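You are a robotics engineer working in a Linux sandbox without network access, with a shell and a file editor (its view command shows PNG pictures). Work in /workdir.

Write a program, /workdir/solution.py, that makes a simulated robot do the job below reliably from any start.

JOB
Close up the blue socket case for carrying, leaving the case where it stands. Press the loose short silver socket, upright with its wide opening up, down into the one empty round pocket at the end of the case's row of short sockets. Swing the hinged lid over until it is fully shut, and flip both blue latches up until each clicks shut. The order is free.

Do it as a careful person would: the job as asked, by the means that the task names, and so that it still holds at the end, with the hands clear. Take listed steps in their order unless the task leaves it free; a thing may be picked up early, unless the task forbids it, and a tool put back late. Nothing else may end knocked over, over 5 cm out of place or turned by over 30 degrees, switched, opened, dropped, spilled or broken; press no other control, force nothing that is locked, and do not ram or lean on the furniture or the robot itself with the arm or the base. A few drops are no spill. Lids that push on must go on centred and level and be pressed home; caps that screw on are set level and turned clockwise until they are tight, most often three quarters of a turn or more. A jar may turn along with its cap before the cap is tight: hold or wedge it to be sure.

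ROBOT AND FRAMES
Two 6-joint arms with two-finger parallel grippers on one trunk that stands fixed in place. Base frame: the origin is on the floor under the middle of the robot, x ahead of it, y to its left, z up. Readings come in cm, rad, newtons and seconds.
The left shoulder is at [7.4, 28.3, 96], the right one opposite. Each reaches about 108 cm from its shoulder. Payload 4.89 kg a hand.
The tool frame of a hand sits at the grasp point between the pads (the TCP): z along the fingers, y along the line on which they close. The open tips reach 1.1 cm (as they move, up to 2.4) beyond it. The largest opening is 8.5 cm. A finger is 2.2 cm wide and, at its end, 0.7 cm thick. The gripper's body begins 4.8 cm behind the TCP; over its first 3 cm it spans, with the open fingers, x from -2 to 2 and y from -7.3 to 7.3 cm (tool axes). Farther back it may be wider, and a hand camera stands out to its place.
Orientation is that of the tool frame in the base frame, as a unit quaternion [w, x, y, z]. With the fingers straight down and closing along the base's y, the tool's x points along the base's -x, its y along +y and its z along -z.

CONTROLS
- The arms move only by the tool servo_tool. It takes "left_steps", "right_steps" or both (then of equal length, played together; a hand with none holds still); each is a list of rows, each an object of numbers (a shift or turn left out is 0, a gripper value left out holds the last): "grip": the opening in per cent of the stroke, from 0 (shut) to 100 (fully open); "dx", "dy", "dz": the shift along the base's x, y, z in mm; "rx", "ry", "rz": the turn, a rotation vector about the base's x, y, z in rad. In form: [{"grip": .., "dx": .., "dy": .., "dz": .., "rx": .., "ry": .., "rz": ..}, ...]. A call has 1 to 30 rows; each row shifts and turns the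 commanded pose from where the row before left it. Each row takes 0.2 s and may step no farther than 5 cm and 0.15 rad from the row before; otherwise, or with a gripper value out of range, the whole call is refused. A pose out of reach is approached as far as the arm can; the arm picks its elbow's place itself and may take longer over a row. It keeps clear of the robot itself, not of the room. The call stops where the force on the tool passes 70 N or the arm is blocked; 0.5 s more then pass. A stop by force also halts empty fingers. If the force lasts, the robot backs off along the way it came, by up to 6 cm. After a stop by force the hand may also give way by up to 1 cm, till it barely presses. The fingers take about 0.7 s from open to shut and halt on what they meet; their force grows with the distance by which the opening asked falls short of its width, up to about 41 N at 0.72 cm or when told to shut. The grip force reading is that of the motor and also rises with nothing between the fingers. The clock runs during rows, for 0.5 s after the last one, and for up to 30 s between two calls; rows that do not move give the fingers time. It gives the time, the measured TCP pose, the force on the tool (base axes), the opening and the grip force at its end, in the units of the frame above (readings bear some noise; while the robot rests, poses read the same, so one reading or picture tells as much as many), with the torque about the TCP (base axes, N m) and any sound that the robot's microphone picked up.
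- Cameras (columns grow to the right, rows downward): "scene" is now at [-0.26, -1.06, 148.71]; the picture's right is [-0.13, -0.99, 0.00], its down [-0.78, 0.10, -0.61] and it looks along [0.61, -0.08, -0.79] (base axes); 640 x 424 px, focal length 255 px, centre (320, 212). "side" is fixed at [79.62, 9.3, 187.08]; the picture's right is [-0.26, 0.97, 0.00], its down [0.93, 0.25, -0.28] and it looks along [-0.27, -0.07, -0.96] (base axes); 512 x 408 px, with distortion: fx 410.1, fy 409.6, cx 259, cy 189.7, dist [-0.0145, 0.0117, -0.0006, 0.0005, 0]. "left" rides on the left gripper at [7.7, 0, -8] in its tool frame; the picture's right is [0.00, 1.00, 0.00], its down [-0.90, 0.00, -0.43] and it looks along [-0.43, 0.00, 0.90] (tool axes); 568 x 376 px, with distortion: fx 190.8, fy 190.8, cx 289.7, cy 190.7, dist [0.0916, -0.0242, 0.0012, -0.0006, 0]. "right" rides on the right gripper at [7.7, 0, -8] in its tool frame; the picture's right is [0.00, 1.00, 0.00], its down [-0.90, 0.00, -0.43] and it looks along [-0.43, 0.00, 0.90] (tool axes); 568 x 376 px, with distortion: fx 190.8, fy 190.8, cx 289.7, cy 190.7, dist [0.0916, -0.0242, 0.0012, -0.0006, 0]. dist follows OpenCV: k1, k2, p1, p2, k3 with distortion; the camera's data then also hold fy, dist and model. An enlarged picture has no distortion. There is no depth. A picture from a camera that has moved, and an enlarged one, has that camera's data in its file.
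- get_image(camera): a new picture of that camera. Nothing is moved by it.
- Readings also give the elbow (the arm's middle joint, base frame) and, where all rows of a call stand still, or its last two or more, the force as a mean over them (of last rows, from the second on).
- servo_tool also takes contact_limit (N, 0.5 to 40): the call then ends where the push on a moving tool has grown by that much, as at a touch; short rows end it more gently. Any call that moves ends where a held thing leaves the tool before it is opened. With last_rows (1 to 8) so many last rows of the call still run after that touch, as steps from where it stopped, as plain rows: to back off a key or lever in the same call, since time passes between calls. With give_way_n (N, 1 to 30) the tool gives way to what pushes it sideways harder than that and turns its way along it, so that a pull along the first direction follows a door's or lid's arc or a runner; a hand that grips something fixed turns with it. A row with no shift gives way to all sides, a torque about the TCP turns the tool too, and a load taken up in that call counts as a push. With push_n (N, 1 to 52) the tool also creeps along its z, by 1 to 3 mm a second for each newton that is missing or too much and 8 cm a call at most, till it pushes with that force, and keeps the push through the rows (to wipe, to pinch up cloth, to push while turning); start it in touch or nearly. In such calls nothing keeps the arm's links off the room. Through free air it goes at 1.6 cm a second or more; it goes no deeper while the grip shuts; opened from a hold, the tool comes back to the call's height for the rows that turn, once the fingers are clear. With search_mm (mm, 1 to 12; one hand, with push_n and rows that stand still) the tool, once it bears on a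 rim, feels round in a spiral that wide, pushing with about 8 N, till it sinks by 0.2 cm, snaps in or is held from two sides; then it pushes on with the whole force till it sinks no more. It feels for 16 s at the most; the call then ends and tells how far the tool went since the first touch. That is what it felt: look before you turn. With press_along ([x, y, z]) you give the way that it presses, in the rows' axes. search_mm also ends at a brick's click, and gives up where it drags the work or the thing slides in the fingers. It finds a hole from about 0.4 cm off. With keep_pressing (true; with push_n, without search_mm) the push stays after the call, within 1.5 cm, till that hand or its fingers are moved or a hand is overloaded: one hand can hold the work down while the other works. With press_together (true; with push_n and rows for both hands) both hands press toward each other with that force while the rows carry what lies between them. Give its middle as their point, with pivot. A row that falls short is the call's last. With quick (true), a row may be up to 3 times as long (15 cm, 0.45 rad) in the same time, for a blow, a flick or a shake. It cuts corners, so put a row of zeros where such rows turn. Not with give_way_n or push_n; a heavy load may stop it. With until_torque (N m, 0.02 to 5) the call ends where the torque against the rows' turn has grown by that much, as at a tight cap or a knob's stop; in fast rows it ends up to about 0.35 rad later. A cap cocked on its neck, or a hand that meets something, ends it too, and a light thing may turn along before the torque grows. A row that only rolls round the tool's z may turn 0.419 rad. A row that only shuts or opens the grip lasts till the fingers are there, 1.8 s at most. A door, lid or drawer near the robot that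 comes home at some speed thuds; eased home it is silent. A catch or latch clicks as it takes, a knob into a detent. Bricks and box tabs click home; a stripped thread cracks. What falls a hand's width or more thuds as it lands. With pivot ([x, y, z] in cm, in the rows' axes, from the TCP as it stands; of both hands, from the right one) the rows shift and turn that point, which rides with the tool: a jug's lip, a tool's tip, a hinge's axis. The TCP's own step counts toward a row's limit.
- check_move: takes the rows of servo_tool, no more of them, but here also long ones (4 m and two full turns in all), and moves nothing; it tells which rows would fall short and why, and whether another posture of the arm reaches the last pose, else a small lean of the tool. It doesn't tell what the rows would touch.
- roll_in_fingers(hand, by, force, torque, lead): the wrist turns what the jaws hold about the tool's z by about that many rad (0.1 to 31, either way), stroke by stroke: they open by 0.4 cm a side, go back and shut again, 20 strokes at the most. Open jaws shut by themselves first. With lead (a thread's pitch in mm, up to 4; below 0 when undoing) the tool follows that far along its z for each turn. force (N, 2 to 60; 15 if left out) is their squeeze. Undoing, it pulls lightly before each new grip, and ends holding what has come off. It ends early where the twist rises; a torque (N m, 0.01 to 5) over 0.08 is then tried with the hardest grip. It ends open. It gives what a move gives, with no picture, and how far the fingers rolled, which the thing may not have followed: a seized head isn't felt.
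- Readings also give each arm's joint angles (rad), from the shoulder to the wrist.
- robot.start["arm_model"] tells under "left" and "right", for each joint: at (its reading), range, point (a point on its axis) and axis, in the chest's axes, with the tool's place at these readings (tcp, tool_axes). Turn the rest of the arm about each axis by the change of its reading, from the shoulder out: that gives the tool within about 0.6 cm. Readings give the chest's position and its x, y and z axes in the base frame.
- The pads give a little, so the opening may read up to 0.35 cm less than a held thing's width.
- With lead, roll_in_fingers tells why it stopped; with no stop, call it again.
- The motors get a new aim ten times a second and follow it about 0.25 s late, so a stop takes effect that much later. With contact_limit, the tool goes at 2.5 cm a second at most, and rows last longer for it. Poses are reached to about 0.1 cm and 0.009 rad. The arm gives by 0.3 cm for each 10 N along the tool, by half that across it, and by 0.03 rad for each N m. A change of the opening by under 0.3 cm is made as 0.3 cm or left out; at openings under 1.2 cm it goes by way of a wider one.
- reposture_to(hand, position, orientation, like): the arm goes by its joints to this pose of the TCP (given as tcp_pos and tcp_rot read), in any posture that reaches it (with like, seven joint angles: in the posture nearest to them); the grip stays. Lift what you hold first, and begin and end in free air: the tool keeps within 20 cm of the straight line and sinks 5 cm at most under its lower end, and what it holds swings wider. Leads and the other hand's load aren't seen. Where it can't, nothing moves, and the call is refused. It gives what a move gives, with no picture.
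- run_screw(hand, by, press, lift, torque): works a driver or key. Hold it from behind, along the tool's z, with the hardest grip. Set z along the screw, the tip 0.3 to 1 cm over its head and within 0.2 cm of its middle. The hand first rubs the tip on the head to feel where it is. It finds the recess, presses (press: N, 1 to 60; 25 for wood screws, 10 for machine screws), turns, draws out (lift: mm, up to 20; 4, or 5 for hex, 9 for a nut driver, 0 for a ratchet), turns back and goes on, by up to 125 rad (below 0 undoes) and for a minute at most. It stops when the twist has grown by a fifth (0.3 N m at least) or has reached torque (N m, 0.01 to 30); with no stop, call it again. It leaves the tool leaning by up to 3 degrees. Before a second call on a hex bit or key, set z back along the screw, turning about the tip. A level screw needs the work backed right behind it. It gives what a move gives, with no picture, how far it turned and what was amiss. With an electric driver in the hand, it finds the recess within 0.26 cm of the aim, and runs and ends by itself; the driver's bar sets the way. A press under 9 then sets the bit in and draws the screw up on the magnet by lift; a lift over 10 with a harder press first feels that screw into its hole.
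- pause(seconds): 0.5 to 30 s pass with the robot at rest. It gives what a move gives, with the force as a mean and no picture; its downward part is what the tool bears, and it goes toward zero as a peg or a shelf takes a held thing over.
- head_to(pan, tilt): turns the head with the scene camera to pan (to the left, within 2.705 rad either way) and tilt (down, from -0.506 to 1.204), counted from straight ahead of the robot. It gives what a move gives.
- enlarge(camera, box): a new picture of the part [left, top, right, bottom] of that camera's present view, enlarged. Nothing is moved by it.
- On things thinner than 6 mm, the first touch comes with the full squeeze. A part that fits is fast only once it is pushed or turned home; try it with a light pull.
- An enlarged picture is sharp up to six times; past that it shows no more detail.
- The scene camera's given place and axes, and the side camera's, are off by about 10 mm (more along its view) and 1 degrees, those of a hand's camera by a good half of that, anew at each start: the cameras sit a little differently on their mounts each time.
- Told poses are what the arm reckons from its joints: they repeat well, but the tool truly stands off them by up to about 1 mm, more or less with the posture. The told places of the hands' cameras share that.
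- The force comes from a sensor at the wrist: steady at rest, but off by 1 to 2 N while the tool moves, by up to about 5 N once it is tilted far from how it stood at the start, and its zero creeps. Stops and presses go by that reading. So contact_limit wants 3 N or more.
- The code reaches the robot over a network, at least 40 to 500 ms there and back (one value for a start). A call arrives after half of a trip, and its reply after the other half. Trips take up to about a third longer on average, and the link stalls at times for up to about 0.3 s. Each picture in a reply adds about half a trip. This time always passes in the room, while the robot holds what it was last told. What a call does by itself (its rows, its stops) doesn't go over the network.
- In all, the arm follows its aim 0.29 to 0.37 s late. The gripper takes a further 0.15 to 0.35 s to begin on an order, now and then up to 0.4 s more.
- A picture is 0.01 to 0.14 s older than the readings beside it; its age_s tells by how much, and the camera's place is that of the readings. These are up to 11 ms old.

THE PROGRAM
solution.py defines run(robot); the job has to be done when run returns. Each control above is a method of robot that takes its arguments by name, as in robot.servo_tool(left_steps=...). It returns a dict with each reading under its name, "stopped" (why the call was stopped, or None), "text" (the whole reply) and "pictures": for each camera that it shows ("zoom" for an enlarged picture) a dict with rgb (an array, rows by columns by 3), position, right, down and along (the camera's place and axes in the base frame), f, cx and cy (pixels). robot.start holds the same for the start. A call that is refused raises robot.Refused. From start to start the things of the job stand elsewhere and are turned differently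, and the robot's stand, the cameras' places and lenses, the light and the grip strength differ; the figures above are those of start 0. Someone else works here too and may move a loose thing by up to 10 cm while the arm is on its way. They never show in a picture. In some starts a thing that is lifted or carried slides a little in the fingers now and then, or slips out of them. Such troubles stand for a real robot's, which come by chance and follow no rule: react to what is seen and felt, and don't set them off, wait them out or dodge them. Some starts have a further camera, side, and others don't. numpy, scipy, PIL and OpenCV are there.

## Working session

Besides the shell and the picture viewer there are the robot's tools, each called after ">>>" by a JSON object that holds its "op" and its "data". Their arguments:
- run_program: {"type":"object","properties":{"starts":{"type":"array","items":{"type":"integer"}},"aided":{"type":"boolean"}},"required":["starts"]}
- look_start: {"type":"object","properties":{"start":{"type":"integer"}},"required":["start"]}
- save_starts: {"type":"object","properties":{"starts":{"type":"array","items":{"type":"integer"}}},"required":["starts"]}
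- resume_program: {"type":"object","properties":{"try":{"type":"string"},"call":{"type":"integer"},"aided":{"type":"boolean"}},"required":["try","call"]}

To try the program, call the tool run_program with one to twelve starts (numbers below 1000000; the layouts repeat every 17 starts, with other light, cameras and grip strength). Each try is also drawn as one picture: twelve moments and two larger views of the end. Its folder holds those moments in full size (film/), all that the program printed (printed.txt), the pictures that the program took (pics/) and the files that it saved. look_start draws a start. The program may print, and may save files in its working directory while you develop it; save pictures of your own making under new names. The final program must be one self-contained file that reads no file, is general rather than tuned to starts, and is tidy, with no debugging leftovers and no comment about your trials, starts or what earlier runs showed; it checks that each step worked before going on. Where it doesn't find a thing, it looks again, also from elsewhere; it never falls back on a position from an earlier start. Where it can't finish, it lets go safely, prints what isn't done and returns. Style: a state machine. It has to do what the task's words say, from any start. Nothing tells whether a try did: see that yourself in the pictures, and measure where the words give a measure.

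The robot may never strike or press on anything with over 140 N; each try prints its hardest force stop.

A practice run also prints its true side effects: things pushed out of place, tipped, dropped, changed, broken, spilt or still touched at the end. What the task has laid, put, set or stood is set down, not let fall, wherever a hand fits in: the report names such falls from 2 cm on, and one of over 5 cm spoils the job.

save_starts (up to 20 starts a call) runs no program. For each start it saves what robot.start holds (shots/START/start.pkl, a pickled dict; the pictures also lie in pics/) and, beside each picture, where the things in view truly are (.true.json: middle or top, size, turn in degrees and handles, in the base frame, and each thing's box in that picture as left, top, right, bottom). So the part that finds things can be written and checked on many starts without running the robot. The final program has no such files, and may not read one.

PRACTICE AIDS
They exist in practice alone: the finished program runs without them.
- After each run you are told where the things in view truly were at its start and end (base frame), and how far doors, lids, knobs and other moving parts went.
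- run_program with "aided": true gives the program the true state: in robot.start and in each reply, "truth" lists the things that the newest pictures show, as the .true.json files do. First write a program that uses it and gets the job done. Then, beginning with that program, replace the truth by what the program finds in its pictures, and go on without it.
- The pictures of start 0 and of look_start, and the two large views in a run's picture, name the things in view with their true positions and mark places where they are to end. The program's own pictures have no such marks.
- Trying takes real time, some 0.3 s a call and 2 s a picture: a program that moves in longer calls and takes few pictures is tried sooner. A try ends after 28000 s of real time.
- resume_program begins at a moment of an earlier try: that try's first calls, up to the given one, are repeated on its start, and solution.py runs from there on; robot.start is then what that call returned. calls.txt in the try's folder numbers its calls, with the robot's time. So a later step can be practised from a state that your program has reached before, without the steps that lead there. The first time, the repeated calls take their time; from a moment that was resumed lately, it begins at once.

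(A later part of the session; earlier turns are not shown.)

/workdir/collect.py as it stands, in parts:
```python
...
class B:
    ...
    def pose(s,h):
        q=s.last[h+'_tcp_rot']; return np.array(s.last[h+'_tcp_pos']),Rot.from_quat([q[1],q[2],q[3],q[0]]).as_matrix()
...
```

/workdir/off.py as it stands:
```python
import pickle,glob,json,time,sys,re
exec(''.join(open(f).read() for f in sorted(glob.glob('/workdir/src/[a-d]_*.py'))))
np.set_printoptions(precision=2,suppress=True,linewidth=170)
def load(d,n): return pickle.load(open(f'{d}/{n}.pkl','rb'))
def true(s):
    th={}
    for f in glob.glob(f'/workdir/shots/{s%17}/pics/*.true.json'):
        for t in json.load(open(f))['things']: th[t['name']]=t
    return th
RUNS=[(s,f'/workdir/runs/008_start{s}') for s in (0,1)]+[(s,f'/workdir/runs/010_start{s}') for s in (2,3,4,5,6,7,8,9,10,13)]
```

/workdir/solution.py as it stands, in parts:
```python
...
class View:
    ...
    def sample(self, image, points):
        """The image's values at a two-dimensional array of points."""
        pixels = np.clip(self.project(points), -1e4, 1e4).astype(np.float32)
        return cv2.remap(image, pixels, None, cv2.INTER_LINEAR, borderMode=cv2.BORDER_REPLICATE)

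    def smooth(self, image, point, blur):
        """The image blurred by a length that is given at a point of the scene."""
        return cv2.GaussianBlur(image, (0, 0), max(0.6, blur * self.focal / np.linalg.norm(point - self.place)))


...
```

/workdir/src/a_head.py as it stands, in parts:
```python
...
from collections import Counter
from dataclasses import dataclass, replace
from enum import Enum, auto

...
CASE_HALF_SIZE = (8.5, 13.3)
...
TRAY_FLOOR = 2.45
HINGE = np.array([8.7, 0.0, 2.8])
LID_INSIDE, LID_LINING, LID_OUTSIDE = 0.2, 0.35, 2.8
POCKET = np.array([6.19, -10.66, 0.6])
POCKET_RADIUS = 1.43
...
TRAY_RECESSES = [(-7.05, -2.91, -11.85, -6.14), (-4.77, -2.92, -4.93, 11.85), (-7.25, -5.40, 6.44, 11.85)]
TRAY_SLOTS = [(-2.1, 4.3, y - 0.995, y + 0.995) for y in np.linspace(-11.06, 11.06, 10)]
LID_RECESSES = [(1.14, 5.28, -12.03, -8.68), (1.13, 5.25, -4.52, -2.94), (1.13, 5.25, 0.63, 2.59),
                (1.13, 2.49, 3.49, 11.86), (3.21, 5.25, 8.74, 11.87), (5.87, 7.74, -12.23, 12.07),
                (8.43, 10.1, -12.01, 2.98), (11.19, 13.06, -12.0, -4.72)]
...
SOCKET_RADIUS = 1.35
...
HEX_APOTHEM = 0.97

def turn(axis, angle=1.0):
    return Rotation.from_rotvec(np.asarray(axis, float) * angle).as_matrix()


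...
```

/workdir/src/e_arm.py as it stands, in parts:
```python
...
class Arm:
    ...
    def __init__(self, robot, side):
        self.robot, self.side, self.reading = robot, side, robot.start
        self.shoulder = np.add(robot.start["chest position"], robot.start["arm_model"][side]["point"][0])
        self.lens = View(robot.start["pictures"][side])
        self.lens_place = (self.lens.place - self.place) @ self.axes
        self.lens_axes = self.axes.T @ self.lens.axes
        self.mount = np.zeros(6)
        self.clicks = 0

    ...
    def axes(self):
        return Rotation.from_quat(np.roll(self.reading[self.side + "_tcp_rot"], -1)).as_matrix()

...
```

>>> {"op": "run_program", "data": {"starts": [7,11,12,14,15], "aided": true}}

```text
start 7: the program ran to its end; ended at 27 s after 20 calls; force stops 0; side effects: none; picture: runs/013_start7/film.png
truly, at the start (base frame, cm): 19 mm socket middle [77.4, -11.2, 79.3], turned -171.0 degrees; 19 mm socket pocket top [75.6, 2.4, 78.6], turned -47.0 degrees; socket case lid middle [86.3, 13.2, 84.0], turned to 147.7 degrees (shut 0.0, open 181.0); left case latch middle [58.4, 22.0, 79.4], turned to 80.8 degrees (shut 0.0, open 85.0); right case latch middle [58.5, 4.0, 79.4], turned to 80.8 degrees (shut 0.0, open 85.0)
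truly, at the end (base frame, cm): 19 mm socket middle [77.4, -11.2, 79.3], turned -171.0 degrees; 19 mm socket pocket top [75.6, 2.4, 78.6], turned -47.0 degrees; socket case lid middle [86.3, 13.2, 84.0], turned to 147.7 degrees (shut 0.0, open 181.0); left case latch middle [58.4, 22.0, 79.4], turned to 80.8 degrees (shut 0.0, open 85.0); right case latch middle [58.5, 4.0, 79.4], turned to 80.8 degrees (shut 0.0, open 85.0)
truly, parts that move: socket case lid turns from 0 (shut) to 181 (open) degrees: 147.7 at the start, 147.7 to 147.7 on the way, 147.7 at the end; left case latch turns from 0 (shut) to 85 (open) degrees: 80.8 at the start, 80.8 to 80.8 on the way, 80.8 at the end; right case latch turns from 0 (shut) to 85 (open) degrees: 80.8 at the start, 80.8 to 80.8 on the way, 80.8 at the end

start 11: the program ran to its end; ended at 27 s after 20 calls; force stops 0; side effects: none; picture: runs/013_start11/film.png
truly, at the start (base frame, cm): 19 mm socket middle [78.4, -9.8, 79.3], turned 109.0 degrees; 19 mm socket pocket top [70.6, 2.4, 78.6], turned -47.0 degrees; socket case lid middle [81.3, 13.2, 84.0], turned to 147.7 degrees (shut 0.0, open 181.0); left case latch middle [53.4, 22.0, 79.4], turned to 80.8 degrees (shut 0.0, open 85.0); right case latch middle [53.5, 4.0, 79.4], turned to 80.8 degrees (shut 0.0, open 85.0)
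truly, at the end (base frame, cm): 19 mm socket middle [78.4, -9.8, 79.3], turned 109.0 degrees; 19 mm socket pocket top [70.6, 2.4, 78.6], turned -47.0 degrees; socket case lid middle [81.3, 13.2, 84.0], turned to 147.7 degrees (shut 0.0, open 181.0); left case latch middle [53.4, 22.0, 79.4], turned to 80.8 degrees (shut 0.0, open 85.0); right case latch middle [53.5, 4.0, 79.4], turned to 80.8 degrees (shut 0.0, open 85.0)
truly, parts that move: socket case lid turns from 0 (shut) to 181 (open) degrees: 147.7 at the start, 147.7 to 147.7 on the way, 147.7 at the end; left case latch turns from 0 (shut) to 85 (open) degrees: 80.8 at the start, 80.8 to 80.8 on the way, 80.8 at the end; right case latch turns from 0 (shut) to 85 (open) degrees: 80.8 at the start, 80.8 to 80.8 on the way, 80.8 at the end

start 12: the program ran to its end; ended at 28 s after 20 calls; force stops 0; side effects: none; picture: runs/013_start12/film.png
truly, at the start (base frame, cm): 19 mm socket middle [76.8, -18.6, 79.3], turned -53.0 degrees; 19 mm socket pocket top [75.6, 2.4, 78.6], turned -47.0 degrees; socket case lid middle [86.3, 13.2, 84.0], turned to 147.7 degrees (shut 0.0, open 181.0); left case latch middle [58.4, 22.0, 79.4], turned to 80.8 degrees (shut 0.0, open 85.0); right case latch middle [58.5, 4.0, 79.4], turned to 80.8 degrees (shut 0.0, open 85.0); 8 mm deep socket middle [70.4, 24.2, 79.6], turned -89.0 degrees
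truly, at the end (base frame, cm): 19 mm socket middle [76.8, -18.6, 79.3], turned -53.0 degrees; 19 mm socket pocket top [75.6, 2.4, 78.6], turned -47.0 degrees; socket case lid middle [86.3, 13.2, 84.0], turned to 147.7 degrees (shut 0.0, open 181.0); left case latch middle [58.4, 22.0, 79.4], turned to 80.8 degrees (shut 0.0, open 85.0); right case latch middle [58.5, 4.0, 79.4], turned to 80.8 degrees (shut 0.0, open 85.0)
truly, parts that move: socket case lid turns from 0 (shut) to 181 (open) degrees: 147.7 at the start, 147.7 to 147.7 on the way, 147.7 at the end; left case latch turns from 0 (shut) to 85 (open) degrees: 80.8 at the start, 80.8 to 80.8 on the way, 80.8 at the end; right case latch turns from 0 (shut) to 85 (open) degrees: 80.8 at the start, 80.8 to 80.8 on the way, 80.8 at the end

start 14: the program ran to its end; ended at 29 s after 20 calls; force stops 0; side effects: none; picture: runs/013_start14/film.png
truly, at the start (base frame, cm): 19 mm socket middle [87.6, -20.8, 79.3], turned -5.0 degrees; 19 mm socket pocket top [70.6, 2.4, 78.6], turned -47.0 degrees; socket case lid middle [81.3, 13.2, 84.0], turned to 147.7 degrees (shut 0.0, open 181.0); left case latch middle [53.4, 22.0, 79.4], turned to 80.8 degrees (shut 0.0, open 85.0); right case latch middle [53.5, 4.0, 79.4], turned to 80.8 degrees (shut 0.0, open 85.0)
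truly, at the end (base frame, cm): 19 mm socket middle [87.6, -20.8, 79.3], turned -5.0 degrees; 19 mm socket pocket top [70.6, 2.4, 78.6], turned -47.0 degrees; socket case lid middle [81.3, 13.2, 84.0], turned to 147.7 degrees (shut 0.0, open 181.0); left case latch middle [53.4, 22.0, 79.4], turned to 80.8 degrees (shut 0.0, open 85.0); right case latch middle [53.5, 4.0, 79.4], turned to 80.8 degrees (shut 0.0, open 85.0)
truly, parts that move: socket case lid turns from 0 (shut) to 181 (open) degrees: 147.7 at the start, 147.7 to 147.7 on the way, 147.7 at the end; left case latch turns from 0 (shut) to 85 (open) degrees: 80.8 at the start, 80.8 to 80.8 on the way, 80.8 at the end; right case latch turns from 0 (shut) to 85 (open) degrees: 80.8 at the start, 80.8 to 80.8 on the way, 80.8 at the end

start 15: the program ran to its end; ended at 32 s after 20 calls; force stops 0; side effects: none; picture: runs/013_start15/film.png
truly, at the start (base frame, cm): 19 mm socket middle [70.5, -29.0, 79.3], turned -112.0 degrees; 19 mm socket pocket top [70.6, 2.4, 78.6], turned -47.0 degrees; socket case lid middle [81.3, 13.2, 84.0], turned to 147.7 degrees (shut 0.0, open 181.0); left case latch middle [53.4, 22.0, 79.4], turned to 80.8 degrees (shut 0.0, open 85.0); right case latch middle [53.5, 4.0, 79.4], turned to 80.8 degrees (shut 0.0, open 85.0)
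truly, at the end (base frame, cm): 19 mm socket middle [70.5, -29.0, 79.3], turned -112.0 degrees; 19 mm socket pocket top [70.6, 2.4, 78.6], turned -47.0 degrees; socket case lid middle [81.3, 13.2, 84.0], turned to 147.7 degrees (shut 0.0, open 181.0); left case latch middle [53.4, 22.0, 79.4], turned to 80.8 degrees (shut 0.0, open 85.0); right case latch middle [53.5, 4.0, 79.4], turned to 80.8 degrees (shut 0.0, open 85.0)
truly, parts that move: socket case lid turns from 0 (shut) to 181 (open) degrees: 147.7 at the start, 147.7 to 147.7 on the way, 147.7 at the end; left case latch turns from 0 (shut) to 85 (open) degrees: 80.8 at the start, 80.8 to 80.8 on the way, 80.8 at the end; right case latch turns from 0 (shut) to 85 (open) degrees: 80.8 at the start, 80.8 to 80.8 on the way, 80.8 at the end
```

```bash
cd /workdir && python3 - <<'E'
p='src/a_head.py'; s=open(p).read()
i=s.index('def turn(axis')
s=s[:i]+'''# ---------------------------------------------------------------- geometry

def turn(axis, angle=1.0):
    return Rotation.from_rotvec(np.asarray(axis, float) * angle).as_matrix()


def turn_between(first, second):
    return Rotation.from_matrix(second @ first.T).as_rotvec()


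def unit(vector):
    return vector / np.linalg.norm(vector, axis=-1, keepdims=True)


def gap(first, second):
    """The level distance between two points."""
    return np.linalg.norm((first - second)[:2])


def at_height(point, height):
    return np.array([*point[:2], height])


class Pose:
    """A frame: its origin's place and, as columns, its axes."""

    def __init__(self, place=(0, 0, 0), axes=np.eye(3)):
        self.place, self.axes = np.asarray(place, float), axes

    def __matmul__(self, inner):
        return Pose(self.point(inner.place), self.axes @ inner.axes)

    @property
    def yaw(self):
        return np.arctan2(self.axes[1, 0], self.axes[0, 0])

    @property
    def z(self):
        return self.axes[:, 2]

    def point(self, local):
        return self.place + np.asarray(local, float) @ self.axes.T

    def local(self, point):
        return (point - self.place) @ self.axes

    def edges(self, model):
        return np.array([self.point(model[0]), model[1] @ self.axes.T])

    def inverse(self):
        return Pose(-self.place @ self.axes, self.axes.T)

    def shifted(self, offset):
        return Pose(self.place + offset, self.axes)

    def nudged(self, change):
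        """Shifted along and turned about its own axes."""
        return self @ Pose(change[:3], turn(change[3:]))


def level_grid(half_size, step):
    """The points of a level rectangle round the origin, rows along x."""
    xs, ys = (np.arange(-round(half / step), round(half / step) + 1) * step for half in half_size)
    return xs[:, None, None] * X + ys[None, :, None] * Y


def corners(half_x, half_y, height=0.0):
    return np.array([[x, y, height] for x in (-half_x, half_x) for y in (-half_y, half_y)])


def circle_edges(middle, radius, count):
    """Points and outward normals round a level circle."""
    angles = np.arange(count) * 2 * np.pi / count
    normals = np.stack([np.cos(angles), np.sin(angles), 0 * angles], axis=1)
    return np.array([middle + radius * normals, normals])


def hexagon_edges(apothem):
    """Points and outward normals along the flats of a level hexagon."""
    pairs = [(apothem * (normal + share * np.cross(Z, normal)), normal)
             for normal in circle_edges(0, 1, 6)[1] for share in np.linspace(-0.45, 0.45, 7)]
    return np.array(pairs).transpose(1, 0, 2)


def box_edges(box, height, corner=0.5):
    """Points and outward normals along the sides of a level rectangle."""
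    x0, x1, y0, y1 = box
    xs, ys = (np.linspace(a + corner, b - corner, max(2, int(2 * (b - a)))) for a, b in ((x0, x1), (y0, y1)))
    pairs = [((x, y, height), normal) for x, normal in ((x0, -X), (x1, X)) for y in ys]
    pairs += [((x, y, height), normal) for y, normal in ((y0, -Y), (y1, Y)) for x in xs]
    return np.array(pairs).transpose(1, 0, 2)
'''
s=s.replace('from dataclasses import dataclass, replace\n','')
open(p,'w').write(s)
E
cat > src/b_view.py <<'E'


# ---------------------------------------------------------------- pictures

class View:
    """An undistorted picture with its camera; mount corrects the camera's told pose."""

    def __init__(self, picture, mount=np.zeros(6)):
        rgb = np.asarray(picture["rgb"], np.float32)
        self.grey = rgb.mean(axis=2)
        self.blue = rgb[..., 2] - 0.8 * rgb[..., 0]
        self.size = np.array(rgb.shape[1::-1])
        self.focal = picture["f"]
        self.centre = np.array([picture["cx"], picture["cy"]]) - 0.5
        self.told = Pose(picture["position"], np.array([picture["right"], picture["down"], picture["along"]]).T)
        self.camera = self.told.nudged(mount)

    def project(self, points):
        local = self.camera.local(points)
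        return self.centre + self.focal * local[..., :2] / np.maximum(local[..., 2:], 1e-3)

    def sees(self, points, margin=2):
        pixels = self.project(points)
        return np.all((pixels >= margin) & (pixels < self.size - margin), axis=-1)

    def pixel_size(self, points):
        return np.linalg.norm(points - self.camera.place, axis=-1) / self.focal

    def sample(self, image, points):
        """The image's values at a two-dimensional array of points."""
        pixels = np.clip(self.project(points), -1e4, 1e4).astype(np.float32)
        return cv2.remap(image, pixels, None, cv2.INTER_LINEAR, borderMode=cv2.BORDER_REPLICATE)

    def smooth(self, image, point, blur):
        """The image blurred by a length that is given at a point of the scene."""
        return cv2.GaussianBlur(image, (0, 0), max(0.6, blur / self.pixel_size(point)))


def trace_edges(view, image, edges, reach, signed):
    """Along each normal, the point where the image rises (or just changes) most, and how clear that edge is."""
    points, normals = edges
    offsets = np.linspace(-reach, reach, 41)
    slopes = np.gradient(view.sample(image, points[:, None] + offsets[:, None] * normals[:, None]), axis=1)
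    slopes = slopes if signed else np.abs(slopes)
    peak = np.clip(np.argmax(slopes * (1 - 0.5 * (offsets / reach) ** 2), axis=1), 1, 39)
    before, at, after = (slopes[np.arange(len(points)), peak + k] for k in (-1, 0, 1))
    fraction = np.clip(0.5 * (before - after) / np.minimum(before - 2 * at + after, -1e-6), -1, 1)
    found = points + (offsets[peak] + fraction * reach / 20)[:, None] * normals
    strength = at * view.sees(points - reach * normals) * view.sees(points + reach * normals)
    usual = np.percentile(strength[strength > 0], 80) if np.any(strength > 0) else 1.0
    return found, np.sqrt(np.clip(strength / usual, 0, 1))


def fit_edges(view, image, model, pose, leeway, reaches, signed=True):
    """Fit a flat model of edges to the image, within a leeway along and about the pose's own axes.

    Gives the fitted pose and the share of the edges in view that agree with it.
    """
    def misses(change):
        return np.sum((view.project(pose.nudged(change).point(model[0])) - pixels) * across, axis=1)

    def residuals(scaled):
        errors = misses(scaled * leeway) / (reach / 5)
        return np.concatenate([weights * np.sign(errors) * np.sqrt(np.log1p(errors ** 2)), scaled])

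    leeway, scaled = np.array(leeway, float), np.zeros(6)
    for reach in reaches:
        fitted = pose.nudged(scaled * leeway)
        edges = fitted.edges(model)
        found, weights = trace_edges(view, view.smooth(image, pose.place, reach / 7), edges, reach, signed)
        pixels = view.project(found)
        along = unit(view.project(found + 0.01 * np.cross(edges[1], fitted.z)) - pixels + 1e-12)
        across = along[:, ::-1] * [1, -1] * view.pixel_size(found)[:, None]
        scaled = least_squares(residuals, scaled, method="lm", max_nfev=200).x
    agreeing = (np.abs(misses(scaled * leeway)) < 0.4 * reach) & (weights > 0.35)
    return pose.nudged(scaled * leeway), agreeing.sum() / max(view.sees(edges[0]).sum(), 0.2 * len(agreeing))
E
cat > src/c_case.py <<'E'


# ---------------------------------------------------------------- seeing the case

TRAY_EDGES = np.concatenate([box_edges(box, TRAY_FLOOR) for box in TRAY_RECESSES + TRAY_SLOTS]
                            + [circle_edges(at_height(POCKET, TRAY_FLOOR), POCKET_RADIUS, 40)], axis=1)
LID_EDGES = np.concatenate([box_edges(box, -LID_LINING) for box in LID_RECESSES], axis=1)
TRAY_CORNERS = corners(*CASE_HALF_SIZE, TRAY_FLOOR)


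def case_pattern(step):
    """The case's blueness from above, with a margin of bench round it."""
    x, y, _ = level_grid(np.add(CASE_HALF_SIZE, 1.6), step / 3).transpose(2, 0, 1)
    pattern = ((np.abs(x) < CASE_HALF_SIZE[0]) & (np.abs(y) < CASE_HALF_SIZE[1])).astype(np.float32)
    pattern[(x > CASE_HALF_SIZE[0]) & (np.abs(y) < CASE_HALF_SIZE[1])] = 0.8
    for x0, x1, y0, y1 in TRAY_RECESSES + TRAY_SLOTS:
        pattern[(x > x0) & (x < x1) & (y > y0) & (y < y1)] = 0.25
    pattern[(np.abs(x - POCKET[0]) < 1.1) & (np.abs(y) < 12.0)] = 0.45
    return cv2.GaussianBlur(pattern, (0, 0), 2.0)[::3, ::3]


def match_case(view, guess, reach, rises, yaws, step):
    """The case's pose and score where its pattern fits best: within reach of a guess, risen and turned from it."""
    pattern = case_pattern(step)
    image = view.smooth(view.blue, guess.place, 0.5 * step)
    grid = level_grid(np.add(CASE_HALF_SIZE, reach + 2), step) + TRAY_FLOOR * Z
    rows, columns = np.array(pattern.shape) // 2
    best = (guess, -1.0)
    for rise, yaw in product(rises, yaws):
        trial = guess @ Pose(rise * Z, turn(Z, yaw))
        points = trial.point(grid)
        scores = cv2.matchTemplate(view.sample(image, points), pattern, cv2.TM_CCOEFF_NORMED)
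        middles = points[rows:rows + scores.shape[0], columns:columns + scores.shape[1]]
        scores[~view.sees(middles, 20)] = -1
        at = np.unravel_index(np.argmax(scores), scores.shape)
        if scores[at] > best[1]:
            best = (Pose(middles[at] - TRAY_FLOOR * Z, trial.axes), float(scores[at]))
    return best


def fit_tray(view, case, leeway):
    return fit_edges(view, view.blue, TRAY_EDGES, case, leeway, (0.8, 0.6, 0.4, 0.3, 0.2, 0.2))


def fit_mount(sightings):
    """The hand camera's mount and the case's pose, from (view, pose of the case as that view has it) pairs.

    Also gives how far the sightings then still disagree.
    """
    def level(values):
        return Pose(values[:3], turn(Z, values[3]))

    def errors(values):
        return np.ravel([(view.told.nudged(values[4:]) @ view.camera.inverse() @ seen).point(TRAY_CORNERS)
                         - level(values).point(TRAY_CORNERS) for view, seen in sightings])

    def residuals(values):
        return np.concatenate([errors(values) / 0.1, values[4:7] / 0.6, values[7:] / 0.01])

    first = sightings[0][1]
    values = least_squares(residuals, [*first.place, first.yaw, *np.zeros(6)]).x
    return values[4:], level(values), np.sqrt(np.mean(errors(values) ** 2))


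def gauge_lid(view, case):
    """The open lid's angle, and the share of its recesses' edges that agree."""
    def lid(angle):
        return case @ Pose(HINGE, turn(Y, angle - np.pi))

    def contrast(angle):
        points, normals = lid(angle).edges(LID_EDGES)
        sides = view.sample(view.blue, points[:, None] + np.array([-0.25, 0.25])[:, None] * normals[:, None])
        return np.mean(np.tanh((sides[:, 1] - sides[:, 0]) / 20) * view.sees(points))

    rough = max(np.radians(np.arange(80, 183)), key=contrast)
    fitted, support = fit_edges(view, view.blue, LID_EDGES, lid(rough), (0.05, 0.1, 0.05, 0, 0.05, 0), (0.4, 0.3))
    return rough + turn_between(lid(rough).axes, fitted.axes) @ case.axes[:, 1], support
E
cat > src/d_socket.py <<'E'


# ---------------------------------------------------------------- seeing the socket
# Its frame lies in the middle of the wide opening, with z out of it and x toward a flat of the hexagon.

RIM_EDGES = circle_edges(0, SOCKET_RADIUS, 42)
HEX_EDGES = hexagon_edges(HEX_APOTHEM)
MOUTH_EDGES = np.concatenate([RIM_EDGES, HEX_EDGES], axis=1)


def outline_scores(flat, step, outlines):
    """For each outline, how well a picture's edges run along it when it is centred on each pixel."""
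    rise = np.gradient(cv2.GaussianBlur(flat, (0, 0), 0.8))
    rise = rise[0] + 1j * rise[1]
    runs = rise ** 2 / (np.abs(rise) ** 2 + 3.0 ** 2)
    half = int(SOCKET_RADIUS / step) + 2
    scores = []
    for points, normals in outlines:
        kernel = np.zeros((2 * half + 1,) * 2, complex)
        cells = np.round(points[:, :2] / step).astype(int) + half
        np.add.at(kernel, tuple(cells.T), (normals[:, 0] + 1j * normals[:, 1]) ** 2 / len(points))
        scores.append(sum(cv2.filter2D(part(runs), -1, part(kernel)) for part in (np.real, np.imag)))
    return np.array(scores)


def match_sockets(view, plane, reach, step):
    """Likely (socket, score) pairs with their mouths in the xy plane of a pose, best first."""
    grid = plane.point(level_grid((reach + SOCKET_RADIUS,) * 2, step))
    flat = view.sample(view.smooth(view.grey, plane.place, 0.3 * step), grid)
    turns = [turn(Z, yaw) for yaw in np.radians(np.arange(0, 60, 10))]
    scores = outline_scores(flat, step, [RIM_EDGES] + [Pose(axes=axes).edges(HEX_EDGES) for axes in turns])
    total = (scores[0] + scores[1:].max(axis=0)) / 2 * view.sees(grid, 8)
    peaks = np.argwhere((total >= cv2.dilate(total, np.ones((15, 15)))) & (total > 0.2))
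    found = [(Pose(grid[i, j], plane.axes @ turns[np.argmax(scores[1:, i, j])]), total[i, j]) for i, j in peaks]
    return sorted(found, key=lambda pair: -pair[1])


def fit_socket(view, socket, depth, tilt):
    leeway = (0.5, 0.5, depth, tilt, tilt, 1.0)
    return fit_edges(view, view.grey, MOUTH_EDGES, socket, leeway, (0.18, 0.14, 0.1, 0.08), signed=False)
E
sed -i 's/^from enum import Enum, auto$/from enum import Enum, auto\nfrom itertools import product/' src/a_head.py
cat > t7.py <<'E'
from off import *
import itertools
CAL=[(16,'runs/012_start16')]+[(s,f'runs/013_start{s}') for s in(7,11,12,14,15)]
out={}
for s,d in CAL:
    O=np.array(true(s)['19 mm socket pocket']['top'])-[6.4,-10.75,.6]; t=time.time()
    pics=[load(d,'p%03d'%n)['pic'] for n in(4,7,10,13,16)]
    c=Pose(O+[2,-2,2]); S=[]; sup=[]
    for k,p in enumerate(pics):
        v=View(p); c1,sc=match_case(v,c,6 if k==0 else 3,np.arange(-5,6) if k==0 else np.arange(-2,2.1,.5),np.radians(np.arange(-8,9,2)),0.25)
        f,su=fit_tray(v,c1,(1,1,1,.03,.03,.03)); S.append((v,f)); sup.append((round(sc,2),round(su,2)))
        if k==0: c=c1
    print(s,np.array(sup).tolist(),round(time.time()-t,1))
    for ids in((0,1,2,3,4),(0,1,2,3),(0,1,3),(0,2,3)):
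        m,c,e=fit_mount([S[i] for i in ids])
        if len(ids)==5: out[s]=(m,c.place,c.yaw)
        a,su=gauge_lid(View(pics[3],m),c)
        print('  ',ids,c.place-O,'%.2f'%np.degrees(c.yaw),m[:3],np.degrees(m[3:]),'rms %.3f lid %.1f %.2f'%(e,np.degrees(a),su))
pickle.dump(out,open('cal2.pkl','wb'))
E
python3 t7.py
```

```text
16 [[0.7, 1.0], [0.64, 1.0], [0.66, 0.99], [0.62, 0.99], [0.56, 1.0]] 0.9
   (0, 1, 2, 3, 4) [ 0.08  0.03 -0.06] 0.60 [ 0.21 -0.44 -1.29] [ 0.51 -0.13 -0.27] rms 0.018 lid 147.4 0.98
   (0, 1, 2, 3) [0.09 0.02 0.  ] 0.59 [ 0.21 -0.38 -1.32] [ 0.52 -0.15 -0.26] rms 0.013 lid 147.5 0.98
   (0, 1, 3) [0.09 0.02 0.01] 0.58 [ 0.21 -0.37 -1.32] [ 0.52 -0.16 -0.25] rms 0.014 lid 147.4 0.98
   (0, 2, 3) [ 0.09  0.04 -0.  ] 0.60 [ 0.2  -0.37 -1.3 ] [ 0.52 -0.12 -0.25] rms 0.011 lid 147.4 0.98
7 [[0.76, 0.99], [0.72, 1.0], [0.73, 1.0], [0.6, 0.98], [0.61, 0.99]] 1.0
   (0, 1, 2, 3, 4) [ 0.13 -0.11 -0.01] 0.33 [-0.   -0.02  0.95] [-0.01  0.64  0.2 ] rms 0.028 lid 147.5 0.98
   (0, 1, 2, 3) [ 0.14 -0.12  0.09] 0.20 [0.04 0.07 0.91] [0.01 0.51 0.27] rms 0.026 lid 147.5 0.98
   (0, 1, 3) [ 0.14 -0.11  0.26] 0.09 [0.05 0.19 0.8 ] [-0.    0.45  0.35] rms 0.025 lid 147.5 0.98
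   (0, 2, 3) [ 0.14 -0.1   0.08] 0.18 [0.04 0.09 0.92] [0.02 0.52 0.31] rms 0.021 lid 147.5 0.98
11 [[0.74, 1.0], [0.67, 0.99], [0.73, 1.0], [0.58, 0.98], [0.59, 1.0]] 1.0
   (0, 1, 2, 3, 4) [-0.02 -0.   -0.09] 0.60 [ 0.13 -0.56  0.85] [-0.78 -0.04 -0.55] rms 0.018 lid 147.6 0.98
   (0, 1, 2, 3) [-0.02 -0.01 -0.05] 0.60 [ 0.13 -0.5   0.84] [-0.75 -0.05 -0.55] rms 0.017 lid 147.5 0.98
   (0, 1, 3) [-0.01 -0.01  0.08] 0.53 [ 0.14 -0.39  0.76] [-0.73 -0.08 -0.49] rms 0.020 lid 147.6 0.98
   (0, 2, 3) [-0.03 -0.01 -0.05] 0.57 [ 0.14 -0.5   0.83] [-0.73 -0.05 -0.53] rms 0.017 lid 147.5 0.98
12 [[0.74, 1.0], [0.71, 1.0], [0.73, 1.0], [0.64, 0.97], [0.59, 1.0]] 1.0
   (0, 1, 2, 3, 4) [ 0.09 -0.08  0.05] 0.61 [-0.5  -0.68 -0.45] [0.04 0.36 0.74] rms 0.023 lid 147.3 0.98
   (0, 1, 2, 3) [ 0.08 -0.09  0.13] 0.67 [-0.52 -0.59 -0.48] [0.07 0.39 0.7 ] rms 0.017 lid 147.3 0.98
   (0, 1, 3) [ 0.09 -0.09  0.22] 0.82 [-0.55 -0.52 -0.54] [0.07 0.48 0.58] rms 0.017 lid 147.2 0.98
   (0, 2, 3) [ 0.07 -0.08  0.12] 0.64 [-0.51 -0.59 -0.48] [0.08 0.39 0.72] rms 0.012 lid 147.2 0.98
14 [[0.72, 1.0], [0.7, 0.99], [0.75, 0.99], [0.58, 0.96], [0.6, 1.0]] 0.9
   (0, 1, 2, 3, 4) [ 0.07  0.02 -0.08] 0.60 [ 0.07 -0.19  2.43] [-0.32  0.19  0.16] rms 0.021 lid 147.3 0.97
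   (0, 1, 2, 3) [ 0.07  0.02 -0.04] 0.54 [ 0.09 -0.14  2.42] [-0.29  0.12  0.19] rms 0.022 lid 147.3 0.97
   (0, 1, 3) [0.09 0.03 0.17] 0.56 [0.09 0.04 2.29] [-0.29  0.12  0.17] rms 0.023 lid 147.3 0.97
   (0, 2, 3) [ 0.06  0.01 -0.05] 0.53 [ 0.09 -0.14  2.42] [-0.28  0.14  0.21] rms 0.024 lid 147.3 0.97
15 [[0.68, 1.0], [0.67, 1.0], [0.67, 1.0], [0.55, 0.98], [0.56, 1.0]] 1.0
   (0, 1, 2, 3, 4) [ 0.05 -0.04  0.01] 0.78 [-0.4  -0.49  1.17] [ 0.73 -0.16  0.38] rms 0.020 lid 147.3 0.98
   (0, 1, 2, 3) [ 0.06 -0.05  0.07] 0.83 [-0.42 -0.43  1.14] [ 0.73 -0.13  0.37] rms 0.018 lid 147.4 0.98
   (0, 1, 3) [ 0.07 -0.05  0.23] 0.92 [-0.43 -0.3   1.04] [ 0.72 -0.07  0.29] rms 0.022 lid 147.3 0.98
   (0, 2, 3) [ 0.06 -0.04  0.07] 0.83 [-0.42 -0.42  1.15] [ 0.73 -0.12  0.36] rms 0.018 lid 147.3 0.98
```

```bash
cd /workdir && cat > t8.py <<'E'
from off import *
CAL=[(16,'runs/012_start16')]+[(s,f'runs/013_start{s}') for s in(7,11,12,14,15)]
cal=pickle.load(open('cal2.pkl','rb'))
C=circle_edges(at_height(POCKET,TRAY_FLOOR),POCKET_RADIUS,40)
R=[]
for s,d in CAL:
    m,o,yaw=cal[s]; row=[]
    for n in(4,7,10,13,16):
        v=View(load(d,'p%03d'%n)['pic'],m); c,_=fit_tray(v,Pose(o,turn(Z,yaw)),(1,1,1,.03,.03,.03))
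        e=c.edges(C); f,w=trace_edges(v,v.smooth(v.blue,o,.02),e,.25,True); off=np.sum((f-e[0])*e[1],1)
        r=least_squares(lambda x:w*(np.c_[C[1][:,:2],np.ones(40)]@x-off),np.zeros(3),loss='cauchy',f_scale=.02).x; row.append(r)
    print(s,np.array(row).ravel()); R+=row
print(np.mean(R,0))
v=View(load('runs/013_start12','p016')['pic'],cal[12][0]); c=Pose(cal[12][1],turn(Z,cal[12][2])); c,_=fit_tray(v,c,(1,1,1,.03,.03,.03))
g=c.point(level_grid((4,6),.01)+[5.5,-8.5,TRAY_FLOOR]); im=v.sample(np.asarray(load('runs/013_start12','p016')['pic']['rgb']),g).copy()
for p in TRAY_EDGES[0]: cv2.circle(im,(int((p[1]+14.5)*100),int((p[0]-1.5)*100)),2,(255,0,0),-1)
cv2.imwrite('pics/m1.png',im[...,::-1])
for t in load('runs/013_start12','p016')['read']['truth']:
    if 'socket' in t['name'] and 'lid' not in t['name']: print(t['name'],Pose(cal[12][1],turn(Z,cal[12][2])).local(np.array(t.get('centre',t.get('top')))),t['size'])
E
python3 t8.py
```

```text
16 [-0.    0.01 -0.    0.   -0.   -0.   -0.01  0.01  0.    0.    0.01  0.01 -0.    0.02  0.01]
7 [ 0.    0.   -0.02  0.01 -0.01 -0.01 -0.   -0.01 -0.01 -0.01 -0.01 -0.   -0.    0.01 -0.  ]
11 [ 0.    0.   -0.01 -0.01 -0.01 -0.02 -0.01 -0.01 -0.01  0.    0.01  0.01 -0.01  0.01 -0.  ]
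12 [-0.01  0.   -0.01 -0.01 -0.01 -0.01 -0.01  0.   -0.    0.    0.    0.01 -0.    0.01  0.  ]
14 [ 0.    0.01  0.01 -0.    0.    0.   -0.01  0.01  0.    0.   -0.    0.01 -0.01  0.02  0.01]
15 [-0.    0.02  0.   -0.   -0.01  0.   -0.    0.01  0.01 -0.   -0.01  0.01 -0.01  0.01  0.01]
[-0.  0.  0.]
19 mm socket [  7.17 -31.75   1.25] [2.7, 2.7, 2.6]
19 mm socket pocket [  6.2  -10.74   0.55] [2.9, 2.9]
11 mm deep socket [1.12 1.22 1.55] [1.8, 1.8, 6.0]
12 mm deep socket [ 1.2  -1.29  1.55] [1.8, 1.8, 6.0]
10 mm deep socket [1.15 3.62 1.55] [1.8, 1.8, 6.0]
12 mm socket [6.23 1.26 1.85] [1.8, 1.8, 2.6]
13 mm socket [ 6.2  -1.44  1.85] [2.0, 2.0, 2.6]
11 mm socket [6.25 3.86 1.85] [1.8, 1.8, 2.6]
13 mm deep socket [ 1.17 -3.59  1.55] [1.8, 1.8, 6.0]
socket case [-0.09  0.03  1.25] [26.6, 17.0, 2.6]
9 mm deep socket [1.18 6.22 1.55] [1.8, 1.8, 6.0]
14 mm socket [ 6.27 -4.24  1.85] [2.1, 2.1, 2.6]
10 mm socket [6.18 6.36 1.85] [1.8, 1.8, 2.6]
```

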